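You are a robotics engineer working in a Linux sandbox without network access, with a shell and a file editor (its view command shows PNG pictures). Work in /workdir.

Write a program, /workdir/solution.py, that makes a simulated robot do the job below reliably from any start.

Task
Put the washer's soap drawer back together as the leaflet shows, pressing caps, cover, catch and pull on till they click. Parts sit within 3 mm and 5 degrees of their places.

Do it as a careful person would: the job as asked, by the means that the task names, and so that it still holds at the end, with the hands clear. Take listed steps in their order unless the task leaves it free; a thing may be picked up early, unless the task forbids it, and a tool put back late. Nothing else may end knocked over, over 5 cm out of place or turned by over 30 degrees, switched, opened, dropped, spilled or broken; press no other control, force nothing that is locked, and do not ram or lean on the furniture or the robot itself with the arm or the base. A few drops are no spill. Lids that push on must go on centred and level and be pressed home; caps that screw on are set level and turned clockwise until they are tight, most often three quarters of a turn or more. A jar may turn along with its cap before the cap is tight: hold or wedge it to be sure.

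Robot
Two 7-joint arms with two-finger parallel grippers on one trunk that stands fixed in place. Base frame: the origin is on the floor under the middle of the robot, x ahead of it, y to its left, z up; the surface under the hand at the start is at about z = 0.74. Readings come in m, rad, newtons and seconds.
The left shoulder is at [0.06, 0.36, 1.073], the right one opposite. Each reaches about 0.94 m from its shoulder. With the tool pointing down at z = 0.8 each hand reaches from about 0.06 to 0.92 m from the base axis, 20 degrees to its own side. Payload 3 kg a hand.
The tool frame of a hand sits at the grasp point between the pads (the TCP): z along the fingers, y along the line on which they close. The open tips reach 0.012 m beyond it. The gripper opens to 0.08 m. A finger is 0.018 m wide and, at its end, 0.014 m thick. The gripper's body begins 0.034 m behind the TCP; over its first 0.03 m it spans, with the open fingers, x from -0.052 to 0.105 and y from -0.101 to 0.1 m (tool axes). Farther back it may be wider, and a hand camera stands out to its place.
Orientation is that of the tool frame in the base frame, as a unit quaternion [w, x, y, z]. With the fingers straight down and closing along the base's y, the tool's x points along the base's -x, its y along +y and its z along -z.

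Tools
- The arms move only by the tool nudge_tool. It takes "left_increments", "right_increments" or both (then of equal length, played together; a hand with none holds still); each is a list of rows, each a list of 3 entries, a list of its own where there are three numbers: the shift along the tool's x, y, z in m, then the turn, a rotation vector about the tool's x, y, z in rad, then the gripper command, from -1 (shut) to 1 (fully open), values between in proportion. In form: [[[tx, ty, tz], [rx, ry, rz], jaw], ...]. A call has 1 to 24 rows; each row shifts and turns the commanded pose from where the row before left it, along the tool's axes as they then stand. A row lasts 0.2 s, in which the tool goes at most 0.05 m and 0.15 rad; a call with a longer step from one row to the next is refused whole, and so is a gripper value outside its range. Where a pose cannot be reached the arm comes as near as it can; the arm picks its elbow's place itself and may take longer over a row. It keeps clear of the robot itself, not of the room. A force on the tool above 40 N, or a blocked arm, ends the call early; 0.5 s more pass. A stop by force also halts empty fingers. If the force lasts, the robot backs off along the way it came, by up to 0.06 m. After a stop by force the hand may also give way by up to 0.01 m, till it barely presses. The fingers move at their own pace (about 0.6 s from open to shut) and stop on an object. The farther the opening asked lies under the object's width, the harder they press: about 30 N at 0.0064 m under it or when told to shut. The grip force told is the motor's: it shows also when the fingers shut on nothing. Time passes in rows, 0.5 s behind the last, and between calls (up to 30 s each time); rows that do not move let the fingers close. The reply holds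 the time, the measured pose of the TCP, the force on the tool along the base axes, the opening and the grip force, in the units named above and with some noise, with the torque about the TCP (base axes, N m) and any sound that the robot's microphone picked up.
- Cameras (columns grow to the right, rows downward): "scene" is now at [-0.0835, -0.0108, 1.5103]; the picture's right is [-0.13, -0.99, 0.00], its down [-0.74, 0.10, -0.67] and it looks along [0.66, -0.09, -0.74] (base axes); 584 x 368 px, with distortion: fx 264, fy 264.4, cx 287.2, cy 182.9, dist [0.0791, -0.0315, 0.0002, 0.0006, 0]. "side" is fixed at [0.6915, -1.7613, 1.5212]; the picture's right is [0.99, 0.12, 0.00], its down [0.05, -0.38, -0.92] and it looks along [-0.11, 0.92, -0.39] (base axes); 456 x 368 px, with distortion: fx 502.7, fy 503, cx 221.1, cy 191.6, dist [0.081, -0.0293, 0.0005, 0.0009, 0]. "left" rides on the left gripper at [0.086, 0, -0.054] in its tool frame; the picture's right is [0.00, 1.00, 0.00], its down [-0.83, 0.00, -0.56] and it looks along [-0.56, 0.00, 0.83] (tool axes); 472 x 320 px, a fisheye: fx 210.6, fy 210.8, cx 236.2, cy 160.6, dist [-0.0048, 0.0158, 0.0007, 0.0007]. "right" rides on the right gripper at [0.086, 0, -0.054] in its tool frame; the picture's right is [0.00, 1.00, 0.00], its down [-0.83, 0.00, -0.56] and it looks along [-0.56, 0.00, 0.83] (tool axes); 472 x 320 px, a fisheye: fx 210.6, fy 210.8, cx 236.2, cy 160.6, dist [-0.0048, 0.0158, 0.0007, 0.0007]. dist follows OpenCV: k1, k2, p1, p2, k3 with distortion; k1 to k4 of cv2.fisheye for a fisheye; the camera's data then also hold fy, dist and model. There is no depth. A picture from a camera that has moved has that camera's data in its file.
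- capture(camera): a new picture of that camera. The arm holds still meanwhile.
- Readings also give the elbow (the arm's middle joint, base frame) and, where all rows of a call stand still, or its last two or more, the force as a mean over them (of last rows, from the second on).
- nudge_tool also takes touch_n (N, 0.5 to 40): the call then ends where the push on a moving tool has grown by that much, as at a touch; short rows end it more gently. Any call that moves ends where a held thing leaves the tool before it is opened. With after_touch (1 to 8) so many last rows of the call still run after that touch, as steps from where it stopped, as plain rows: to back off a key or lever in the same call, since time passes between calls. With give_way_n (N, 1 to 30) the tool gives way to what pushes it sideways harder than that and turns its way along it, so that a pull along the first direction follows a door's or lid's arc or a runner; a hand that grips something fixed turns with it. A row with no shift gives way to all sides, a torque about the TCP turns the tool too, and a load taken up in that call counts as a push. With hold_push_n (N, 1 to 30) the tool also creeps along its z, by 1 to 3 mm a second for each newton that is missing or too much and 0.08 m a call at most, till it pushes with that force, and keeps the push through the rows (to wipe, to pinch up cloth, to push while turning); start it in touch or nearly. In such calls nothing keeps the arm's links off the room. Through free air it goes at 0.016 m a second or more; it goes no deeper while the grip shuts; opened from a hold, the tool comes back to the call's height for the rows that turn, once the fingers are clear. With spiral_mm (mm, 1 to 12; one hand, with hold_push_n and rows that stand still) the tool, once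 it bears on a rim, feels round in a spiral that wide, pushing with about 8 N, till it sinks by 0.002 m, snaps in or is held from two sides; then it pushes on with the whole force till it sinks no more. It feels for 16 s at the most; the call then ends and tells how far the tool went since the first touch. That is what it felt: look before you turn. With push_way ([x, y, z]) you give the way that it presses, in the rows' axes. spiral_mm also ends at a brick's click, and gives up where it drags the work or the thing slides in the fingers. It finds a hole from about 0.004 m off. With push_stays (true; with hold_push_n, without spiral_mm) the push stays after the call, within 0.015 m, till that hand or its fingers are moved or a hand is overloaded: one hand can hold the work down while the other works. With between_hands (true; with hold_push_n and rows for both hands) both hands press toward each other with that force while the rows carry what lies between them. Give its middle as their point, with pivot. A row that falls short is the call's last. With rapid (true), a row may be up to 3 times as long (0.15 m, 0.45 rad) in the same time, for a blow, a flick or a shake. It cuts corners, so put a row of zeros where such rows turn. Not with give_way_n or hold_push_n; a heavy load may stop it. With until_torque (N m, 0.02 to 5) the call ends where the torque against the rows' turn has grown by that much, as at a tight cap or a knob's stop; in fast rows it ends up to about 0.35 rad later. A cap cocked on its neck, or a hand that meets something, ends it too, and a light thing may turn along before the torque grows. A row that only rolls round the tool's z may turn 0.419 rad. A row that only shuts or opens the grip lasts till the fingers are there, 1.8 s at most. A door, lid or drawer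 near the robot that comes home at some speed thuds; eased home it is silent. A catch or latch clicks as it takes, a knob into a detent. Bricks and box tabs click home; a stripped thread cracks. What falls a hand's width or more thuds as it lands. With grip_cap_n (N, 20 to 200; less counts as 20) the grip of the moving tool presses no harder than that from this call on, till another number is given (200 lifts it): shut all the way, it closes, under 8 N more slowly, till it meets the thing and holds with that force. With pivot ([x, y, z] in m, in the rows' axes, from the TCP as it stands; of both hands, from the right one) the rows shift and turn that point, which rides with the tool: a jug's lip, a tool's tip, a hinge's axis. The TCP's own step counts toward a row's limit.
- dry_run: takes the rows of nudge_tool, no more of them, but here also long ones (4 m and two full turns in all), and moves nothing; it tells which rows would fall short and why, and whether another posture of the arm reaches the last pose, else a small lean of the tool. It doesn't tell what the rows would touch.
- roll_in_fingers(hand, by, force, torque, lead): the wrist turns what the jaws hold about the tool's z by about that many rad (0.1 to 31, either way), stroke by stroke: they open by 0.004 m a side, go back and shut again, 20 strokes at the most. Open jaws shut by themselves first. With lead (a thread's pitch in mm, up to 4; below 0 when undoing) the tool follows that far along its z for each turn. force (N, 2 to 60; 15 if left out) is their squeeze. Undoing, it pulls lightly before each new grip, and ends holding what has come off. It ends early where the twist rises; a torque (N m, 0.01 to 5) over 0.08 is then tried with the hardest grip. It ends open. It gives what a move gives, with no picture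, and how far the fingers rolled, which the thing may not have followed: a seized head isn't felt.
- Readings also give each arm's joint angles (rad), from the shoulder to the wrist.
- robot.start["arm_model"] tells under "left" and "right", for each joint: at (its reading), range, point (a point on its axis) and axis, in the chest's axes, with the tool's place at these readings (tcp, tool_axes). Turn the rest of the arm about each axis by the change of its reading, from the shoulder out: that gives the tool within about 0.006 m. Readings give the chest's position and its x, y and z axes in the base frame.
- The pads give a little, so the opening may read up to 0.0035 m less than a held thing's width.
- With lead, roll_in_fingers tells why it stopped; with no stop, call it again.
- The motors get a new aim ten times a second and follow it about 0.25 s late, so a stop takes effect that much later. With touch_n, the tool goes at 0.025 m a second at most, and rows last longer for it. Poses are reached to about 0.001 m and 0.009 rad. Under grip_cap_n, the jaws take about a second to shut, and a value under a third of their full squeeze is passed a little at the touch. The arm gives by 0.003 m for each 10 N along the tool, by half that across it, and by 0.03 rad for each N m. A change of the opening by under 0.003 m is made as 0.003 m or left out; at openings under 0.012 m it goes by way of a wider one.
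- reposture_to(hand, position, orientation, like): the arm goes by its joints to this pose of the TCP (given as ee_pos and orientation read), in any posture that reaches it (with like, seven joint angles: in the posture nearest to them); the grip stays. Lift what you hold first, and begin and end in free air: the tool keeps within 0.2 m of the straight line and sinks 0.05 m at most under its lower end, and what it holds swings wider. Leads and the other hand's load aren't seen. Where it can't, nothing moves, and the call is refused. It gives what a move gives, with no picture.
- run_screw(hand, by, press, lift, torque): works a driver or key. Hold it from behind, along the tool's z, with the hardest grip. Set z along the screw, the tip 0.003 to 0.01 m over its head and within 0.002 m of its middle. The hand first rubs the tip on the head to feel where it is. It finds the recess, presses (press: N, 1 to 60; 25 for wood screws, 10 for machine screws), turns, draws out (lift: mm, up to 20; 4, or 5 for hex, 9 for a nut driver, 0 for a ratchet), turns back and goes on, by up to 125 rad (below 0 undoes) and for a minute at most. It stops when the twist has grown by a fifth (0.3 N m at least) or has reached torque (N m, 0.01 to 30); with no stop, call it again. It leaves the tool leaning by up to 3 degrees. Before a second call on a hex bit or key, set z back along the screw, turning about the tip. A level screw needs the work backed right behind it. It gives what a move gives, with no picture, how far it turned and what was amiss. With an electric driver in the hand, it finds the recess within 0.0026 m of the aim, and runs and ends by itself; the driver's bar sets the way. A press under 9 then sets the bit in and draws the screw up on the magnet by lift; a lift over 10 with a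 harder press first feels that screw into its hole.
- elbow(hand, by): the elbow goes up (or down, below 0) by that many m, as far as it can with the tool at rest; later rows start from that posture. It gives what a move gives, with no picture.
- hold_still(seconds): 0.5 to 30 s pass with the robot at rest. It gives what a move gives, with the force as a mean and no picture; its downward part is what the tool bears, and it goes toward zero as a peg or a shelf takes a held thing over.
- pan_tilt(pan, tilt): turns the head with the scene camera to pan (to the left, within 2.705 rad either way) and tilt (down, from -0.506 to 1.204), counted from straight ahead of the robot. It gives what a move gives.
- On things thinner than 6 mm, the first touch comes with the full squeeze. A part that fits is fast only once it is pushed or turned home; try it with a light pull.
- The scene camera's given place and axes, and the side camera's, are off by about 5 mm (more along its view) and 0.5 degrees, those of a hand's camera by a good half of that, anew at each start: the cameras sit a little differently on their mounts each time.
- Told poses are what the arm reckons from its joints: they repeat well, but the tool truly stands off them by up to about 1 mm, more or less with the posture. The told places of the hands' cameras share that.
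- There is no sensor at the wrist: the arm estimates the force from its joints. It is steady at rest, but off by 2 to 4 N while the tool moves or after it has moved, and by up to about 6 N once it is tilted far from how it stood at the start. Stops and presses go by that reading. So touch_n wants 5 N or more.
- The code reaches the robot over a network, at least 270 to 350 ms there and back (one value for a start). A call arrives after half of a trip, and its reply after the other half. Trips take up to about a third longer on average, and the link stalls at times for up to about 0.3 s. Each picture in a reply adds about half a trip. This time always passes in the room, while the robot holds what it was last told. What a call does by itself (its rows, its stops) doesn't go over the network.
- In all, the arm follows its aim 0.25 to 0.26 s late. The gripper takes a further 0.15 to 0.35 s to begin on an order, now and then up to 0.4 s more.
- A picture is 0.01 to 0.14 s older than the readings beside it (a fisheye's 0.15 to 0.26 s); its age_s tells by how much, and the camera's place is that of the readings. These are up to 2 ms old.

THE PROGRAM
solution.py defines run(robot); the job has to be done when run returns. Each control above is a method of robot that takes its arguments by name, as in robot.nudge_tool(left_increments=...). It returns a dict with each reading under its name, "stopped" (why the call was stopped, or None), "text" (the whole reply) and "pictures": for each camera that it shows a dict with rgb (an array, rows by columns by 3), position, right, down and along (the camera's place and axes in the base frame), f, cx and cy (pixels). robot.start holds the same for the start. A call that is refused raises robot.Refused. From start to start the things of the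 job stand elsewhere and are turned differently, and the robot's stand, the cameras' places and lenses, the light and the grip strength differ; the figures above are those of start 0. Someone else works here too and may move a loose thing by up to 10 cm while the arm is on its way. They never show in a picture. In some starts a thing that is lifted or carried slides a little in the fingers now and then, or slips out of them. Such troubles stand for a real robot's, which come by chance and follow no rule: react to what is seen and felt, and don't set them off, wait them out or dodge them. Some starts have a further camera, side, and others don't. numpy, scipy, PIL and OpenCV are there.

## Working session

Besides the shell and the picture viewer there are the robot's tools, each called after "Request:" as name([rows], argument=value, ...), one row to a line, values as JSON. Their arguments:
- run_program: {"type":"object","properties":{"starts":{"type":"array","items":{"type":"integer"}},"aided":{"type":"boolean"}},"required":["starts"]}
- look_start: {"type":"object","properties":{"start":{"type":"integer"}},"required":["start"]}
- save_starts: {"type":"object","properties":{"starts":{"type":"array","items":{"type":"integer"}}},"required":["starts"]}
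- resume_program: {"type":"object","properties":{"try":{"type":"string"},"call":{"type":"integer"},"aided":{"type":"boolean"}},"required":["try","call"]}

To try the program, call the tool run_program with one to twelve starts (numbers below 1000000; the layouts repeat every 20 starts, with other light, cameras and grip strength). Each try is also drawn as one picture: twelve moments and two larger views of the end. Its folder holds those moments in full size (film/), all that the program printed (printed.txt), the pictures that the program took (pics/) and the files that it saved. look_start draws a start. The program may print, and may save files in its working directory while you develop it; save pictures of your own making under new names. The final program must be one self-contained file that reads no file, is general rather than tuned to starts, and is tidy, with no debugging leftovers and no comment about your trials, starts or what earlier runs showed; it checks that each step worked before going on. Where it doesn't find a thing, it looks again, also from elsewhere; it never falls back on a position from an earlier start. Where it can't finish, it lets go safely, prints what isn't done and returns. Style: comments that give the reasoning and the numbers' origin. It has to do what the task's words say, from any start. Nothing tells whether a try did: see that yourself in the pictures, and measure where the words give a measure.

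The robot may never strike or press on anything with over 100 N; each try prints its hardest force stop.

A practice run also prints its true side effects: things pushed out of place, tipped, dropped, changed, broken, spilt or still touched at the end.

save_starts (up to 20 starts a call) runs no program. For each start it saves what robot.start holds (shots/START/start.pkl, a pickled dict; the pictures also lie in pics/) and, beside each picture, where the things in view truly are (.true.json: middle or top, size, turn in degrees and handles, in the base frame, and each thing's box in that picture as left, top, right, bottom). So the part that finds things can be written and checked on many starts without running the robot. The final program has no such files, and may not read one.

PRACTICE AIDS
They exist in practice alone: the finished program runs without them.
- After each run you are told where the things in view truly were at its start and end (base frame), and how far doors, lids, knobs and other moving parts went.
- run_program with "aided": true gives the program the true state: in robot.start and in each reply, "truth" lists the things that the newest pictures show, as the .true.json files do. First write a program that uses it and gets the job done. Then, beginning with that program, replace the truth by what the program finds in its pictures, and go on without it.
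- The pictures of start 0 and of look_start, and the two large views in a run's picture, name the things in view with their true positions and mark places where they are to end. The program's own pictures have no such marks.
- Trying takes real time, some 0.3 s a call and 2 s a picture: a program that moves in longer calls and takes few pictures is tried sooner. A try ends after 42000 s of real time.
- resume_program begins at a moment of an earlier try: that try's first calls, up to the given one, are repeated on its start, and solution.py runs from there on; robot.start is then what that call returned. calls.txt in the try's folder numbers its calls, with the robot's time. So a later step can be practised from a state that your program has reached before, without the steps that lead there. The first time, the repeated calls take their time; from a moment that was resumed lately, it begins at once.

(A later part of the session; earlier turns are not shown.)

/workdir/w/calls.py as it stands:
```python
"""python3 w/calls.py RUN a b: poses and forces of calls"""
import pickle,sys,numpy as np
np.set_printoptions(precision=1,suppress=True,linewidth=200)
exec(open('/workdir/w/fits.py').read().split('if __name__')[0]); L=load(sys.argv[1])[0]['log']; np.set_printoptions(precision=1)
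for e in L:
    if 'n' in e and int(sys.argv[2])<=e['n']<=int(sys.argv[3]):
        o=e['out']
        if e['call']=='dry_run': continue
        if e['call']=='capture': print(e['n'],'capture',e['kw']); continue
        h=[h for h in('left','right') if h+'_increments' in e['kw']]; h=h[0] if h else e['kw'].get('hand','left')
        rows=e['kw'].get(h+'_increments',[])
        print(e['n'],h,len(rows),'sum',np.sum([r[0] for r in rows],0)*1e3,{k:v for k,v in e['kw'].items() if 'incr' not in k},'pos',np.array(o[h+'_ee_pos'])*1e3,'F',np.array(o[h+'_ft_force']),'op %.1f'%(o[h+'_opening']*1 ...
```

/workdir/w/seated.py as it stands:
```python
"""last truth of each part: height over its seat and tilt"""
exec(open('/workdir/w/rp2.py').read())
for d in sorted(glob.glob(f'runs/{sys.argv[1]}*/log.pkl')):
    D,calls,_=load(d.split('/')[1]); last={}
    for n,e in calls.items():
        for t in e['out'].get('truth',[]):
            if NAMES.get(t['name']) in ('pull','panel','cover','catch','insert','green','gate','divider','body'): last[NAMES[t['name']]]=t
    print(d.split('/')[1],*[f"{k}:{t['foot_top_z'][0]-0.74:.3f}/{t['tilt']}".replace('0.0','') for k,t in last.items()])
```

```bash
cd /workdir && python3 w/sum.py 019 1500 | sed 's/ in [a-z_<>]*;/;/' | cut -c1-400; python3 w/seated.py 019 | cut -c1-200; grep -h unwound runs/019*/out.txt | head -30 | awk '{printf "%s>%s ", $4,$6}'; grep -B2 -A1 STOP runs/019*/out.txt | cut -c1-170
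```

```text
201 divider@71 -0 | green@114 0 | gate@158 0 | 
   !!195 the insert has been moved; insert@242 -0 | cap1:table@282 0 cap1:table@312 0 cap1@338 20 20 20 20 2 *snap | cap2:table@410 1 -1 cap2:table@441 -0 cap2@467 19 2 *snap | cover@515 1 *snap | catch@559 2 *snap | panel@602 0 | pull@642 press 1 *snap | end 685 1622 memory 268
203 divider@70 
   !!72 the part slipped out of the fingers; -0 divider:pass@97 divider@113 *thud 
   !!115 the part slipped out of the fingers; 
   !!143 the grasp missed; -1 divider:pass@191 divider@207 -0 | green@252 0 | gate@295 4 press -0 | insert@356 0 | cap1:table@397 -0 -1 cap1:table@426 -1 cap1@453 2 *snap | cap2:table@498 1 -1 cap2:table@527 
   !!529 the part slipped out of the fingers; -1 cap2:table@555 -0 cap2@582 19 1 *snap | cover@631 6 5 5 5 5 2 press 1 *snap | catch@733 2 *snap | panel@774 -0 | pull@814 press *snap 1 | end 860 1807 memory 277
204 divider@70 -0 | green@113 0 | gate@156 0 | insert@201 44 | cap1:table@250 -1 cap1@277 1 *snap | cap2:table@318 
   !!320 the part slipped out of the fingers; cap2:table@344 0 -0 cap2:table@371 1 cap2@397 1 *snap | cover@441 3 *snap | catch@487 2 *snap | panel@528 6 press 1 | pull@584 press 2 *snap | end 628 1536 memory 278
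207 divider@68 dry:meet dry:meet dry:meet dry:meet dry:meet dry:meet -0 | green@119 0 | gate@163 0 | insert@206 
   !!208 the part slipped out of the fingers; insert@226 47 47 -0 | cap1:table@276 2 cap1:table@303 -0 cap1@329 2 *snap | cap2~:table@371 0 -0 cap2:table@399 -1 cap2@425 18 1 *snap | cover@473 0 *snap | catch@518 2 *snap | panel@563 
   !!565 the part slipped out of the fingers; panel~:pass@589 *thud 
   !!591 the part slipped out of the fingers; panel~:pass@615 panel@631 | pull@673 
   !!675 the part slipped out of the fingers; 
   !!698 the pull has been moved; pull@748 press 1 *snap | end 789 1706 memory 277
209 divider~:table@69 5 divider@97 0 | green@142 0 | gate@185 -0 | insert@231 
   !!233 the part slipped out of the fingers; insert@257 -0 | cap1:table@300 1 cap1:table@335 0 
   !!357 the cap has been moved; cap1:table@405 0 -0 cap1:table@438 -1 cap1@465 2 *snap | -2 cap2:table@511 -0 cap2@539 1 *snap | cover@582 3 press 1 *snap | catch@646 1 *snap | panel@687 0 | pull@731 
   !!766 the part is not seen in its seat; pull:drag@798 0 pull:pass@826 pull@842 press 2 *snap | end 892 1910 memory 277
211 divider@70 -0 | green@113 0 | gate@157 0 | 
   !!201 the part slipped out of the fingers; insert@220 -0 | cap1:table@261 0 cap1:table@288 
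   !!291 the part slipped out of the fingers; cap1:table@315 -0 cap1@341 1 *snap | cap2:table@384 1 -1 cap2:table@411 -2 cap2@437 2 *snap | cover@481 0 *snap | catch@526 2 *snap | panel@569 51 51 51 0 | pull~:table@626 1 pull@655 press 0 *snap | end 707 1651 memory 275
212 divider@68 -0 | green@110 1 | gate@153 -0 | insert@198 41 -0 | cap1:table@248 -0 cap1@275 2 *snap | cap2:table@321 -0 cap2@347 1 *snap | 
   !!385 the cover has been moved; cover@432 1 *snap | catch@476 2 *snap | panel@517 0 | pull@561 dry:meet dry:meet dry:meet dry:meet press *snap 1 | end 611 1526 memory 273
214 divider@71 | green@112 0 | gate@155 -0 | insert@201 45 -0 | cap1:table@255 0 -1 cap1:table@291 -1 cap1:table@321 
   !!323 the part slipped out of the fingers; hunt@337:0.74 cap1@356 2 *snap | cap2:table@402 3 cap2:table@429 -0 cap2@455 1 *snap | 0 cover:table@500 0 cover@527 2 *snap | catch@574 1 *snap | panel@620 -0 | pull@661 *thud 
   !!663 the part slipped out of the fingers; pull@687 press *snap 1 | end 738 1727 memory 273
215 divider@70 | green@110 0 | gate@153 0 | 
   !!192 the insert has been moved; insert@240 0 | cap1:table@283 -0 cap1@311 21 21 19 19 2 *snap | cap2:table@381 0 cap2@410 2 *snap | cover@454 6 1 *snap | catch@500 2 *snap | panel@541 0 | pull~:table@585 1 pull@611 
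   !!613 the part slipped out of the fingers; pull@639 press 1 *snap | end 683 1635 memory 271
218 divider@71 | green@114 44 44 45 44 44 44 45 46 0 | gate@209 0 | insert@252 0 | cap1:table@293 0 cap1@322 19 19 2 *snap | cap2:table@379 0 cap2:table@406 -1 cap2@432 2 *snap | cover@474 1 *snap | catch@515 2 *snap | panel@558 0 | pull@601 press 1 *snap | end 642 1570 memory 271
019_start201 body:00/0 divider:04/0 green:04/0 gate:03/1 insert:04/0 panel:00/1 cover:39/0 catch:36/0 pull:23/1
019_start203 body:00/0 divider:04/0 green:04/0 gate:03/1 insert:04/0 panel:00/1 cover:39/0 catch:36/0 pull:23/1
019_start204 body:00/0 divider:04/0 green:04/0 gate:03/1 insert:04/0 panel:00/1 cover:39/0 catch:36/0 pull:23/1
019_start207 body:00/0 divider:04/0 green:04/0 gate:03/1 insert:04/0 panel:00/1 cover:39/0 catch:36/0 pull:23/1
019_start209 body:00/0 divider:04/0 green:04/0 gate:03/1 insert:04/0 panel:00/1 cover:39/0 catch:36/0 pull:23/1
019_start211 body:00/0 divider:04/0 green:04/0 gate:03/1 insert:04/0 panel:00/1 cover:39/0 catch:36/0 pull:23/1
019_start212 body:00/0 divider:04/0 green:04/0 gate:03/1 insert:04/0 panel:00/1 cover:39/0 catch:36/0 pull:23/1
019_start214 body:00/0 divider:04/0 green:04/0 gate:03/1 insert:04/0 panel:00/1 cover:39/0 catch:36/0 pull:23/1
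019_start215 body:00/0 divider:04/0 green:04/0 gate:03/1 insert:04/0 panel:00/1 cover:39/0 catch:36/0 pull:23/1
019_start218 body:00/0 divider:04/0 green:04/0 gate:03/1 insert:04/0 panel:00/1 cover:39/0 catch:36/0 pull:23/1
2.37>0.02 0.86>0.46 0.84>0.02 0.74>0.43 0.74>0.41 0.88>0.59 1.40>0.02 0.73>0.30 0.72>0.48 0.72>0.42 0.70>0.01 runs/019_start203/out.txt-  [69] close True 3.4 of 3.6
runs/019_start203/out.txt-[70] CARRY divider left pitch 0>0 seat askew False width 4 open 28 t=295
runs/019_start203/out.txt:  [72] STOP stopped in row 10 (left hand): the held thing left the tool; the commanded pose is now the measured one
runs/019_start203/out.txt-[72] TROUBLE the part slipped out of the fingers in heed<<genexpr><play<follow
--
runs/019_start203/out.txt-[113] CARRY divider right pitch 0>0 seat askew False width 4 open 24 t=388
runs/019_start203/out.txt-  [115] heard thud
runs/019_start203/out.txt:  [115] STOP stopped in row 5 (right hand): the held thing left the tool; the commanded pose is now the measured one
runs/019_start203/out.txt-[115] TROUBLE the part slipped out of the fingers in heed<<genexpr><play<follow
--
runs/019_start203/out.txt-  [136] pick fit divider moved [-0.9  0.2  0.2 -0.3  0.1  0.1] sup [0.87] [325] err [ 0.6 -0.3 -0.5]
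runs/019_start203/out.txt-  [140] sink left -0.8 xy [-0.2  0. ] 
runs/019_start203/out.txt:  [142] STOP stopped in row 1 (left hand): the force on the tool passed its limit at 40 N (the readings are from after the stop); the commanded 
runs/019_start203/out.txt-  [143] close False 70.4 of 46.0
--
runs/019_start203/out.txt-  [526] close True 17.0 of 18.0
runs/019_start203/out.txt-[527] CARRY cap2 left pitch -21>55 table askew False width 18 open 42 t=1306
runs/019_start203/out.txt:  [529] STOP stopped in row 16 (left hand): the held thing left the tool; the commanded pose is now the measured one
runs/019_start203/out.txt-[529] TROUBLE the part slipped out of the fingers in heed<<genexpr><play<follow
--
runs/019_start204/out.txt-  [317] close True 17.1 of 18.0
runs/019_start204/out.txt-[318] CARRY cap2 left pitch 0>0 table askew False width 18 open 42 t=917
runs/019_start204/out.txt:  [320] STOP stopped in row 4 (left hand): the held thing left the tool; the commanded pose is now the measured one
runs/019_start204/out.txt-[320] TROUBLE the part slipped out of the fingers in heed<<genexpr><play<follow
--
runs/019_start207/out.txt-  [205] close True 4.0 of 3.2
runs/019_start207/out.txt-[206] CARRY insert left pitch 0>0 seat askew False width 3 open 27 t=581
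runs/019_start207/out.txt:  [208] STOP stopped in row 3 (left hand): the held thing left the tool; the commanded pose is now the measured one
runs/019_start207/out.txt-[208] TROUBLE the part slipped out of the fingers in heed<<genexpr><play<follow
--
runs/019_start207/out.txt-  [562] close True 19.3 of 20.0
runs/019_start207/out.txt-[563] CARRY panel right pitch 0>0 seat askew False width 20 open 44 t=1380
runs/019_start207/out.txt:  [565] STOP stopped in row 7 (right hand): the held thing left the tool; the commanded pose is now the measured one
runs/019_start207/out.txt-[565] TROUBLE the part slipped out of the fingers in heed<<genexpr><play<follow
--
runs/019_start207/out.txt-[589] CARRY panel right pitch 0>23 pass askew True width 71 open 80 t=1425
runs/019_start207/out.txt-  [591] heard thud
runs/019_start207/out.txt:  [591] STOP stopped in row 13 (right hand): the held thing left the tool; the commanded pose is now the measured one
runs/019_start207/out.txt-[591] TROUBLE the part slipped out of the fingers in heed<<genexpr><play<follow
--
runs/019_start207/out.txt-  [672] close True 16.0 of 17.0
runs/019_start207/out.txt-[673] CARRY pull right pitch 0>0 seat askew False width 17 open 41 t=1566
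runs/019_start207/out.txt:  [675] STOP stopped in row 4 (right hand): the held thing left the tool; the commanded pose is now the measured one
runs/019_start207/out.txt-[675] TROUBLE the part slipped out of the fingers in heed<<genexpr><play<follow
--
runs/019_start209/out.txt-  [230] close True 4.1 of 3.2
runs/019_start209/out.txt-[231] CARRY insert right pitch 0>0 seat askew False width 3 open 27 t=678
runs/019_start209/out.txt:  [233] STOP stopped in row 5 (right hand): the held thing left the tool; the commanded pose is now the measured one
runs/019_start209/out.txt-[233] TROUBLE the part slipped out of the fingers in heed<<genexpr><play<follow
--
runs/019_start211/out.txt-  [199] sink left 0.4 xy [-0.  -0.6] 
runs/019_start211/out.txt-  [200] close True 4.0 of 3.2
runs/019_start211/out.txt:  [201] STOP stopped in row 3 (left hand): the held thing left the tool; the commanded pose is now the measured one
runs/019_start211/out.txt-[201] TROUBLE the part slipped out of the fingers in heed<<genexpr><play<line
--
runs/019_start211/out.txt-  [287] close True 16.6 of 18.0
runs/019_start211/out.txt-[288] CARRY cap1 left pitch 44>-35 table askew False width 18 open 42 t=811
runs/019_start211/out.txt:  [291] STOP stopped in row 1 (left hand): the held thing left the tool; the commanded pose is now the measured one
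runs/019_start211/out.txt-[291] TROUBLE the part slipped out of the fingers in heed<<genexpr><play<feel
--
runs/019_start214/out.txt-  [320] close True 16.7 of 18.0
runs/019_start214/out.txt-[321] CARRY cap1 left pitch -20>55 table askew False width 18 open 42 t=887
runs/019_start214/out.txt:  [323] STOP stopped in row 15 (left hand): the held thing left the tool; the commanded pose is now the measured one
runs/019_start214/out.txt-[323] TROUBLE the part slipped out of the fingers in heed<<genexpr><play<follow
--
runs/019_start214/out.txt-[661] CARRY pull right pitch 0>0 seat askew False width 17 open 41 t=1619
runs/019_start214/out.txt-  [663] heard thud
runs/019_start214/out.txt:  [663] STOP stopped in row 12 (right hand): the held thing left the tool; the commanded pose is now the measured one
runs/019_start214/out.txt-[663] TROUBLE the part slipped out of the fingers in heed<<genexpr><play<follow
--
runs/019_start215/out.txt-  [610] close True 15.9 of 17.0
runs/019_start215/out.txt-[611] CARRY pull right pitch 0>0 seat askew False width 17 open 41 t=1536
runs/019_start215/out.txt:  [613] STOP stopped in row 7 (right hand): the held thing left the tool; the commanded pose is now the measured one
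runs/019_start215/out.txt-[613] TROUBLE the part slipped out of the fingers in heed<<genexpr><play<follow
--
runs/019_start218/out.txt-  [378] close True 26.5 of 27.0
runs/019_start218/out.txt-[379] CARRY cap2 left pitch 0>0 table askew False width 27 open 51 t=1062
runs/019_start218/out.txt:  [385] STOP stopped in row 4 (left hand): the force on the tool passed its limit at 40 N (the readings are from after the stop); the commanded 
runs/019_start218/out.txt-  [385] sink left 0.8 xy [0.6 0.2] stop
```

```bash
cd /workdir && awk '/\[731\] CARRY/{f=1} /\[79[0-9]\]/{f=0} f' runs/019_start209/out.txt | grep -v "survey\|in fingers" | cut -c1-160 | tail -12; python3 w/calls.py 019_start209 746 753 | cut -c1-170; awk '/CARRY green/{f=1} /DONE green/{f=0} f' runs/019_start218/out.txt | grep "relate\|sink" | cut -c1-150; python3 w/calls.py 019_start218 382 385 | cut -c1-170
```

```text
  [741] relate fit pull moved [-0.1  0.2 -0.8 -0.4  1.1  0.1] sup [0.69 0.57] [150 166] err [ 1.5 -1.4 -0. ]
  [741] relate fit body moved [-0.6 -0.1 -0.2  0.  -0.   0.1] sup [0.86 0.55] [263  68] err [ 0.5  0.  -0.6]
  [741] relate fit panel moved [0.7 0.9 0.  0.  0.  0.2] sup [0.88 0.67] [149 311] err [ 0.9  0.6 -0.5]
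  [744] relate fit pull moved [-0.3 -0.   0.2 -0.2  0.6 -0. ] sup [0.78 0.69] [150 166] err [ 1.4 -1.2 -0.1]
  [744] relate fit body moved [-0.6  0.  -0.1 -0.   0.  -0. ] sup [0.87 0.54] [257  77] err [ 0.6  0.2 -0.5]
  [744] relate fit panel moved [ 0.3  1.  -0.   0.   0.   0.1] sup [0.81 0.66] [169 283] err [ 0.7  0.3 -0.4]
  [749] sink left -0.6 xy [0.8 0.4] 
  [760] locate body 0.00/0.00 moved 0.8 up [0. 0. 1.] 
  [760] locate pull 1.09/0.78 moved 43.0 up [-0.04 -0.01 -1.  ] 
  [766] locate body 0.65/0.51 moved 1.3 up [0. 0. 1.] 
  [766] locate pull 1.00/0.67 moved 0.4 up [-0.07 -0.01 -1.  ] 
[766] TROUBLE the part is not seen in its seat in advance<fit_part<run<run
746 right 3 sum [-1.  -6.  -0.2] {'touch_n': 6} pos [681.   -6.2 830.8] F [0.6 2.4 0.2] op 15.8  
747 right 1 sum [0.7 0.5 1.5] {'touch_n': 6} pos [680.4  -5.  828.6] F [-0.8  2.1  0.4] op 15.8  
748 right 1 sum [-0.2 -0.4  0.7] {'touch_n': 6} pos [679.9  -5.7 828.4] F [-0.3  2.1  0.4] op 15.8  
749 right 1 sum [-0.5  0.4  1.5] {'touch_n': 6} pos [681.3  -5.1 826.3] F [0.8 0.8 0.7] op 15.8  
750 right 1 sum [0. 0. 0.] {} pos [681.3  -5.  826.4] F [0.8 0.8 0.9] op 22.8  
751 right 1 sum [  0.4   0.3 -11.5] {} pos [681.1  -4.9 837.4] F [ 0.4  1.5 -1. ] op 22.8  
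752 right 1 sum [0. 0. 0.] {} pos [681.2  -4.9 837.6] F [ 0.4  1.6 -0.8] op 79.9  
  [124] relate fit green moved [-0.1 -0.  -0.1  0.   0.  -0. ] sup [0.89 0.95] [155  87] err [-0.4  1.1  0.1]
  [124] relate fit body moved [-0. -0.  0. -0.  0.  0.] sup [0.77 0.81] [1159  682] err [-1.3  1.6  0.1]
  [127] relate fit green moved [ 0.  -0.  -0.1  0.   0.  -0. ] sup [0.9  0.96] [155  85] err [0.  0.3 0.4]
  [127] relate fit body moved [ 0.  0.  0. -0.  0.  0.] sup [0.77 0.8 ] [1162  674] err [-1.5  1.4 -0.1]
  [131] sink left 44.6 xy [-0.1  0.4] stop
  [136] sink left 44.5 xy [ 0.5 -0.4] stop
  [141] sink left 45.1 xy [ 0.1 -0.6] stop
  [146] sink left 44.5 xy [0.7 0.1] stop
  [151] sink left 44.4 xy [-0.6 -0.2] stop
  [162] relate fit green moved [-0.1 -0.  -0.1  0.1 -0.  -0. ] sup [0.88 0.87] [158 108] err [-0.2  1.5  0.3]
  [162] relate fit body moved [-0.1 -0.   0.1 -0.   0.   0. ] sup [0.77 0.84] [1154  816] err [-0.8  1.5  0.3]
  [165] relate fit green moved [-0.  -0.  -0.  -0.1  0.   0. ] sup [0.89 0.91] [162 108] err [-0.3  1.4  0.6]
  [165] relate fit body moved [-0.1 -0.   0.  -0.   0.   0. ] sup [0.77 0.84] [1151  815] err [-1.   1.9  0.1]
  [169] sink left 44.9 xy [ 0.7 -0.1] stop
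  [174] sink left 45.0 xy [ 0.1 -0.7] stop
  [178] sink left 46.6 xy [-0.3 -1. ] stop
  [183] sink left 0.7 xy [-0.3 -1.1] stop
382 left 12 sum [ 0.1 -0.1 55.1] {'touch_n': 10} pos [400.6  19.9 786.4] F [1.1 1.3 3.4] op 26.5  
383 left 3 sum [ 0.1 -0.5 11.2] {'touch_n': 5} pos [399.   20.1 775.4] F [1.2 1.1 4.3] op 26.5  
384 left 3 sum [-0.2  1.  11.3] {'touch_n': 5} pos [400.4  20.  763.7] F [1.5 0.3 0.5] op 26.5  
385 left 5 sum [ 0.  -0.4 13.6] {'touch_n': 5} pos [400.6  20.2 756.9] F [0.1 0.6 1.8] op 26.5 stopped in row 4 (left hand): the force on the tool passed i 
```

```bash
cd /workdir && sed -n '1,/^def adjust/p' src/d_fit.py; sed -n '1,21p;80,96p' src/g_find.py
```

```text
# ----------------------------------------------------------------------------
# Pictures, and fitting shapes to their edges.
# ----------------------------------------------------------------------------

BRIGHT = np.array([0.3, 0.5, 0.2])
# Mixes of red, green and blue that are 0 on anything grey or white and high on a part's colour.
TONES = {"green": (-0.6, 1.0, -0.4), "orange": (1.0, 0.0, -1.0), "blue": (-1.0, 0.3, 0.7),
         "red": (1.0, -0.6, -0.4), "purple": (0.4, -1.0, 0.6)}
# How far a hand's camera may sit off its told place, by the robot's description (most along its view).
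MOUNT = np.array([3 * MM, 3 * MM, 5 * MM, 0.4 * DEG, 0.4 * DEG, 0.4 * DEG])


def marks(pixels, normals):
    """Edge points with their directions, such that 20 degrees count as much as two pixels."""
    angle = 2 * heading_of(normals.T)
    return np.c_[pixels, 3 * np.cos(angle), 3 * np.sin(angle)]


class Picture:
    """One picture of a hand's fisheye camera."""

    def __init__(self, shot, hand, mounts):
        self.hand, self.mounts = hand, mounts
        self.hands = []             # (shape, pose) of what the robot itself hides
        self.loads = {}             # poses of the parts that it holds
        axes = np.array([shot["right"], shot["down"], shot["along"]], float).T
        self.told = pose(shot["position"], Rotation.from_matrix(axes).as_matrix())
        self.tool = self.told @ inv(LENS)
        self.focal = np.array([shot["f"], shot.get("fy", shot["f"])])
        self.centre = np.array([shot["cx"], shot["cy"]])
        self.dist = np.asarray(shot["dist"], float)
        rgb = np.asarray(shot["rgb"], np.float32)
        self.size = np.array(rgb.shape[1::-1])
        # The table fills most of a picture and is grey: it gives the colour cast and exposure.
        inner = rgb[:self.size[1] * 2 // 3:3, self.size[0] // 5:-self.size[0] // 5:3]
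        inner = inner.reshape(-1, 3) + 1
        cast = np.median(inner / (inner @ BRIGHT)[:, None], axis=0)
        self.image = (rgb / cast).astype(np.float32)
        self.smooth, self.claims = (None, None), {}
        self.settled, self.slip = np.eye(4), np.eye(4)

    @property
    def camera(self):
        """Where the camera truly is: the told place, its mount's error and this picture's own."""
        return self.told @ self.mounts[self.hand] @ self.settled @ self.slip

    def settle(self):
        """Keeps the camera where the last fit has put it."""
        self.settled, self.slip = self.settled @ self.slip, np.eye(4)

    def pixels(self, points):
        """Pixels of points given in the camera's own axes."""
        r = np.hypot(points[..., 0], points[..., 1]) + 1e-12
        angle = np.arctan2(r, points[..., 2])
        bent = angle * np.polyval(np.r_[self.dist[::-1], 1], angle * angle)
        return self.centre + self.focal * points[..., :2] * (bent / r)[..., None]

    def project(self, points):
        return self.pixels(apply(inv(self.camera), points))

    def rays(self, pixels):
        flat = (np.asarray(pixels, float) - self.centre) / self.focal
        bent = np.linalg.norm(flat, axis=-1) + 1e-12
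        angle = bent
        for _ in range(6):
            angle = bent / np.polyval(np.r_[self.dist[::-1], 1], angle * angle)
        own = np.concatenate([flat * (np.sin(angle) / bent)[..., None], np.cos(angle)[..., None]], -1)
        return own @ self.camera[:3, :3].T

    def inside(self, pixels, margin=3):
        """Within the frame and within the lens's circle, which spans the picture's width."""
        return (np.all((pixels > margin) & (pixels < self.size - 1 - margin), -1)
                & (np.linalg.norm(pixels - self.centre, axis=-1) < self.size[0] / 2 - 4 - margin))

    def shows(self, points, solids):
        """Which of these points lie in the picture and behind none of the solids."""
        seen = self.inside(self.project(points))
        for shape, T in solids:
            seen &= shape.first_hit(apply(inv(T), self.camera[:3, 3]), apply(inv(T), points)) > 0.995
        return seen

    def depths(self, solids):
        """For each pixel, how far away the nearest of the solids is."""
        pixels = np.moveaxis(np.mgrid[:self.size[1]:4, :self.size[0]:4][::-1], 0, -1) + 1.5
        eye, depths = self.camera[:3, 3], np.full(pixels.shape[:2], 9.0)
        ends = eye + self.rays(pixels.reshape(-1, 2))
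        for shape, T in solids:
            depths = np.minimum(depths, shape.first_hit(apply(inv(T), eye), apply(inv(T), ends)).reshape(depths.shape))
        return cv2.resize(depths * self.inside(pixels), tuple(self.size), interpolation=cv2.INTER_NEAREST)

    @cached_property
    def open(self):
        """1 at the pixels that show the room rather than the robot's hands, else 0."""
        return cv2.erode((self.depths(self.hands) > 1).astype(np.float32), np.ones((7, 7)))

    def claimed(self, edge_marks, things):
        """Which of these edge points one of the things accounts for."""
        known = [np.zeros((0, 4))]
        for name, T in things.items():
            key = name, T.tobytes()
            if key not in self.claims:
                self.claims[key] = marks(*Outline(shape_of(name), T, self).in_picture(T))
            known.append(self.claims[key])
        return np.isfinite(KDTree(np.vstack(known)).query(edge_marks, distance_upper_bound=2.5)[0])

    def blurred(self, blur):
        if blur != self.smooth[0]:
            self.smooth = blur, cv2.GaussianBlur(self.image, (0, 0), blur)
        return self.smooth[1]

    def sample(self, pixels, blur=0.5):
        flat = np.ascontiguousarray(pixels, np.float32).reshape(len(pixels), -1, 2)
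        values = cv2.remap(self.blurred(blur), flat, None, cv2.INTER_CUBIC, borderMode=cv2.BORDER_REPLICATE)
        return values.reshape(pixels.shape[:-1] + (3,))


class Outline:
    """The edges of a shape at a pose that a picture should show, with what to expect at each.

    Light comes from above, so a top face is brighter than what adjoins it. A coloured part has
    more of its colour than what lies behind it, and a white part is brighter than the table.
    """

    def __init__(self, shape, T, picture, others=(), pitch=1.5):
        eye = apply(inv(T), picture.camera[:3, 3])
        sight = unit(eye - shape.points)
        f1, f2 = np.sum(shape.face1 * sight, 1), np.sum(shape.face2 * sight, 1)
        up = T[2, :3]
        rim = (f1 > 0) != (f2 > 0)
        first = np.where(rim, f1 > 0, shape.face1 @ up > shape.face2 @ up)[:, None]
        face, other = np.where(first, shape.face1, shape.face2), np.where(first, shape.face2, shape.face1)
        square = np.sum(face * other, 1) < 0.5
        top = (face @ up > 0.7) & square
        keep = np.flatnonzero(rim | (top & (f1 > 0) & (f2 > 0)))
        pixels = picture.project(apply(T, shape.points[keep]))
        keep, pixels = keep[picture.inside(pixels)], pixels[picture.inside(pixels)]
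        cells = np.c_[np.floor(pixels / pitch), shape.edge[keep]] @ [1, 1e3, 1e6]
        keep = keep[np.sort(np.unique(cells, return_index=True)[1])]

        points, sight = shape.points[keep], sight[keep]
        across = unit(np.cross(shape.tangents[keep], sight))
        outward = np.where(rim[keep, None], face[keep] + other[keep], other[keep])
        across *= np.sign(np.sum(across * outward, 1))[:, None]
        seen = shape.first_hit(eye, points + 0.05 * MM * (face[keep] + other[keep])) > 0.999
        behind = shape.first_hit(eye, points + 0.4 * MM * across) < np.inf
        world = apply(T, points + 0.4 * MM * across)
        light_behind = np.zeros(len(keep), bool)
        for blocker, B in others:
            hit = blocker.first_hit(apply(inv(B), picture.camera[:3, 3]), apply(inv(B), world))
            seen &= hit > 0.995
            light_behind |= hit < np.inf
        free, top = rim[keep] & ~behind, top[keep]

        mix = np.zeros((len(keep), 3))
        mix[top] = BRIGHT
        either = np.zeros(len(keep), bool)
        if shape.tone in TONES:
            mix[free] = TONES[shape.tone]
        elif shape.tone == "white":
            mix[free] = BRIGHT
            either = free & light_behind & ~top
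        else:
            mix[free] = BRIGHT
            either = free & (light_behind | ~top)
        use = seen & mix.any(1)
        self.picture, self.index = picture, keep[use]
        self.points, self.across, self.mix = points[use], across[use], mix[use]
        self.either, self.free, self.top = either[use], free[use], top[use]
        self.tangents, self.edge = shape.tangents[self.index], shape.edge[self.index]

    def __len__(self):
        return len(self.index)

    def in_picture(self, T):
        """The pixels of the edge points and the unit normals there, pointing outward."""
        to_camera = inv(self.picture.camera) @ T
        at, ahead, out = (self.picture.pixels(apply(to_camera, self.points + 0.1 * MM * d))
                          for d in (0, self.tangents, self.across))
        normal = unit((ahead - at)[:, ::-1] * [1, -1])
        return at, normal * np.sign(np.sum(normal * (out - at), 1))[:, None]

    def measure(self, T, reach):
        """Finds the nearest fitting edge within reach pixels: (pixels, normals, contrast)."""
        at, normal = self.in_picture(T)
        offsets = np.arange(-reach - 1, reach + 1.01, 0.5)
        colours = self.picture.sample(at[:, None] + offsets[:, None] * normal[:, None])
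        profile = np.einsum("nkc,nc->nk", colours, self.mix)
        # Neighbours on one straight edge are averaged against the grain.
        joined = (self.edge[1:] == self.edge[:-1]) & (np.linalg.norm(np.diff(at, axis=0), axis=1) < 6)
        for _ in range(2):
            flow = np.diff(profile, axis=0) * joined[:, None] / 3
            profile[:-1] += flow
            profile[1:] -= flow
        drop = profile[:, :-2] - profile[:, 2:]
        drop[self.either] = np.abs(drop[self.either])
        before, here, after = drop[:, :-2], drop[:, 1:-1], drop[:, 2:]
        offsets = offsets[2:-2]
        merit = np.where((here >= before) & (here > after), np.sqrt(np.maximum(here, 0)), 0)
        best = np.argmax(merit * np.exp(-0.5 * (offsets / (0.7 * reach)) ** 2), 1)
        row = np.arange(len(at))
        a, b, c = before[row, best], here[row, best], after[row, best]
        offset = offsets[best] + 0.25 * (a - c) / np.minimum(a - 2 * b + c, -1e-6)
        found = merit[row, best] > 0
        return at + np.where(found, offset, 0)[:, None] * normal, normal, np.where(found, b, 0)


def edge_rows(outline, T, targets, normals):
    """Misses in pixels, and how they change with a step of the shape and of the camera."""
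    picture = outline.picture
    to_camera = inv(picture.camera) @ T
    points = apply(to_camera, outline.points)
    at = picture.pixels(points)
    slope = np.stack([np.sum((picture.pixels(points + 1e-5 * d) - at) * normals, 1) / 1e-5
                      for d in np.eye(3)], 1)
    own = slope @ to_camera[:3, :3]
    return (np.sum((targets - at) * normals, 1), np.c_[own, np.cross(outline.points, own)],
            -np.c_[slope, np.cross(points, slope)])


def edge_weights(miss, contrast, reach):
    """Faint edges count less, and far-off ones (something else's) not at all."""
    near = np.clip(1 - (miss / max(1.5, reach)) ** 2, 0, 1) ** 2
    return near * np.clip((contrast - 1.5) / 8, 0, 1)


class Guess:
    """A pose that is to be fitted, and how far (mm, degrees) it may be off along a frame's axes."""

    def __init__(self, name, T, spread, frame=None):
        self.name, self.shape, self.prior, self.T = name, shape_of(name), T, T
        C = inv(T) @ (shift(*apply(T, self.shape.middle)) if frame is None else frame)
        R = C[:3, :3].T
        self.root = np.block([[R, R @ np.cross(C[:3, 3], np.eye(3))], [np.zeros((3, 3)), R]])
        self.root /= (np.array(spread) * np.repeat([MM, DEG], 3))[:, None]
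        self.edges = []             # for each picture: its edge points' marks, and how well each shows

    @property
    def found(self):
        return np.array([weights.sum() for _, weights in self.edges])

    @property
    def sought(self):
        return np.array([len(weights) for _, weights in self.edges])

    @property
    def support(self):
        """The share of the expected edges that the pictures show; a handful of them proves little."""
        return self.found.sum() / (self.sought.sum() + 15)


def adjust(guesses, pictures, blockers, reaches=(8, 5, 3, 2, 2), slack=None, mount=None):


# ----------------------------------------------------------------------------
# Searching pictures for a part.
#
# The pictures are laid onto a level plane at the height of the part's top. There the edges of
# that top fall on one another, and all others drift apart. A rectangle of the top's size is tried
# at every place and turn, and the best few are handed on to be fitted and judged.
# ----------------------------------------------------------------------------

def plan_view(pictures, tone, grid, blur):
    """On a grid of points: how much of a part's colour the pictures show, and which way it grows."""
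    total, weights = 0, 0
    for picture in pictures:
        pixels = picture.project(grid).astype(np.float32)
        colours = picture.sample(pixels, blur)
        light = np.maximum(colours @ BRIGHT, 0) + 10
        value = colours @ TONES[tone] / light / 2 if tone in TONES else np.log(light)
        slope = np.stack(np.gradient(value))
        layers = np.array([np.clip(value, 0, 1) * (tone in TONES), *slope / (np.hypot(*slope) + 0.05)])
        sight = picture.camera[:3, 3] - grid
            for half in ((0,) if alike else (0, np.pi))]


def socket_evidence(name, T, pictures, around):
    """Above 0 where the pictures show dark sockets in the underside of a part at T.

    It is below 0 where they show that face plain, and 0 where they do not show it.
    """
    places, solid = SOCKETS.get(kind(name), ((), 0))
    circle = apply_each(twins("cap"), np.array([[MM, 0, 0]]))[:, 0]
    total, weights = 0, 0
    for y in places:
        points = apply(T @ shift(y=y * MM), np.vstack([circle, solid * circle]))
        for picture in pictures:
            sight = picture.camera[:3, 3] - points[0]
            facing = -unit(sight) @ T[:3, 2]
            if facing > 0.25 and picture.shows(points, around + picture.hands).all():
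```

```bash
cd /workdir; ls; ls src w; wc -l src/*.py; cat w/build.py; cat w/sub.py
```

```text
pics
runs
shots
solution.py
src
start0
w
src:
a_geo.py
b_shape.py
c_parts.py
d_fit.py
e_arm.py
f_move.py
g_find.py
h_plan.py
i_look.py
j_job.py

w:
base0.py
build.py
cal12.pkl
calls.py
cam.py
capend.py
ddrop.py
dlog.py
dtrace.py
fits.py
hv.py
layouts.pkl
layouts.py
leaf.png
leaf.py
lib.py
m.png
m1.png
m2.png
m3.png
meas.py
meas2.py
mont.py
ov.py
plan_view.py
poses12.pkl
rel_new1.pkl
rel_new2.pkl
rel_old.pkl
rel_p1.pkl
rel_p2.pkl
rp.py
rp2.py
scenes0.png
scenes1.png
seated.py
show.py
slips.py
src_014
src_016
src_017b
src_019
sub.py
sub2.py
sum.py
sv.py
t1.py
t10.py
t11.py
t12.py
t13.py
t14.py
t15.py
t15.sh
t15s.py
t16.py
t17.py
t18.py
t19.py
t2.py
t20.py
t21.py
t3.py
t4.py
t5.py
t5.sh
t6.py
t7.py
t8.py
t9.py
tr.py
track.py
x_aided.py
x_survey.py
    89 src/a_geo.py
   179 src/b_shape.py
   141 src/c_parts.py
   300 src/d_fit.py
   106 src/e_arm.py
   270 src/f_move.py
   191 src/g_find.py
   309 src/h_plan.py
   380 src/i_look.py
   313 src/j_job.py
  2278 total
"""python3 w/build.py [dev files...]: joins src into solution.py, with dev files appended"""
import glob,sys
s=''.join(open(f).read() for f in sorted(glob.glob('/workdir/src/[a-z]_*.py')))
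for f in sys.argv[1:]: s+='\n\n'+open(f'/workdir/w/{f}.py').read()
compile(s,'solution.py','exec'); open('/workdir/solution.py','w').write(s); print(len(s.splitlines()),'lines')
def sub(f,a,b):
    f='/workdir/'+(f if '/' in f else f'src/{f}.py'); s=open(f).read(); assert s.count(a)==1,(f,a[:60],s.count(a)); open(f,'w').write(s.replace(a,b))
def between(f,a,z,b):
    """replaces from a up to (not including) z"""
    f='/workdir/'+(f if '/' in f else f'src/{f}.py'); s=open(f).read(); assert s.count(a)==1,(f,a[:60],s.count(a)); i=s.index(a); j=s.index(z,i+1) if z else len(s); open(f,'w').write(s[:i]+b+s[j:])
```

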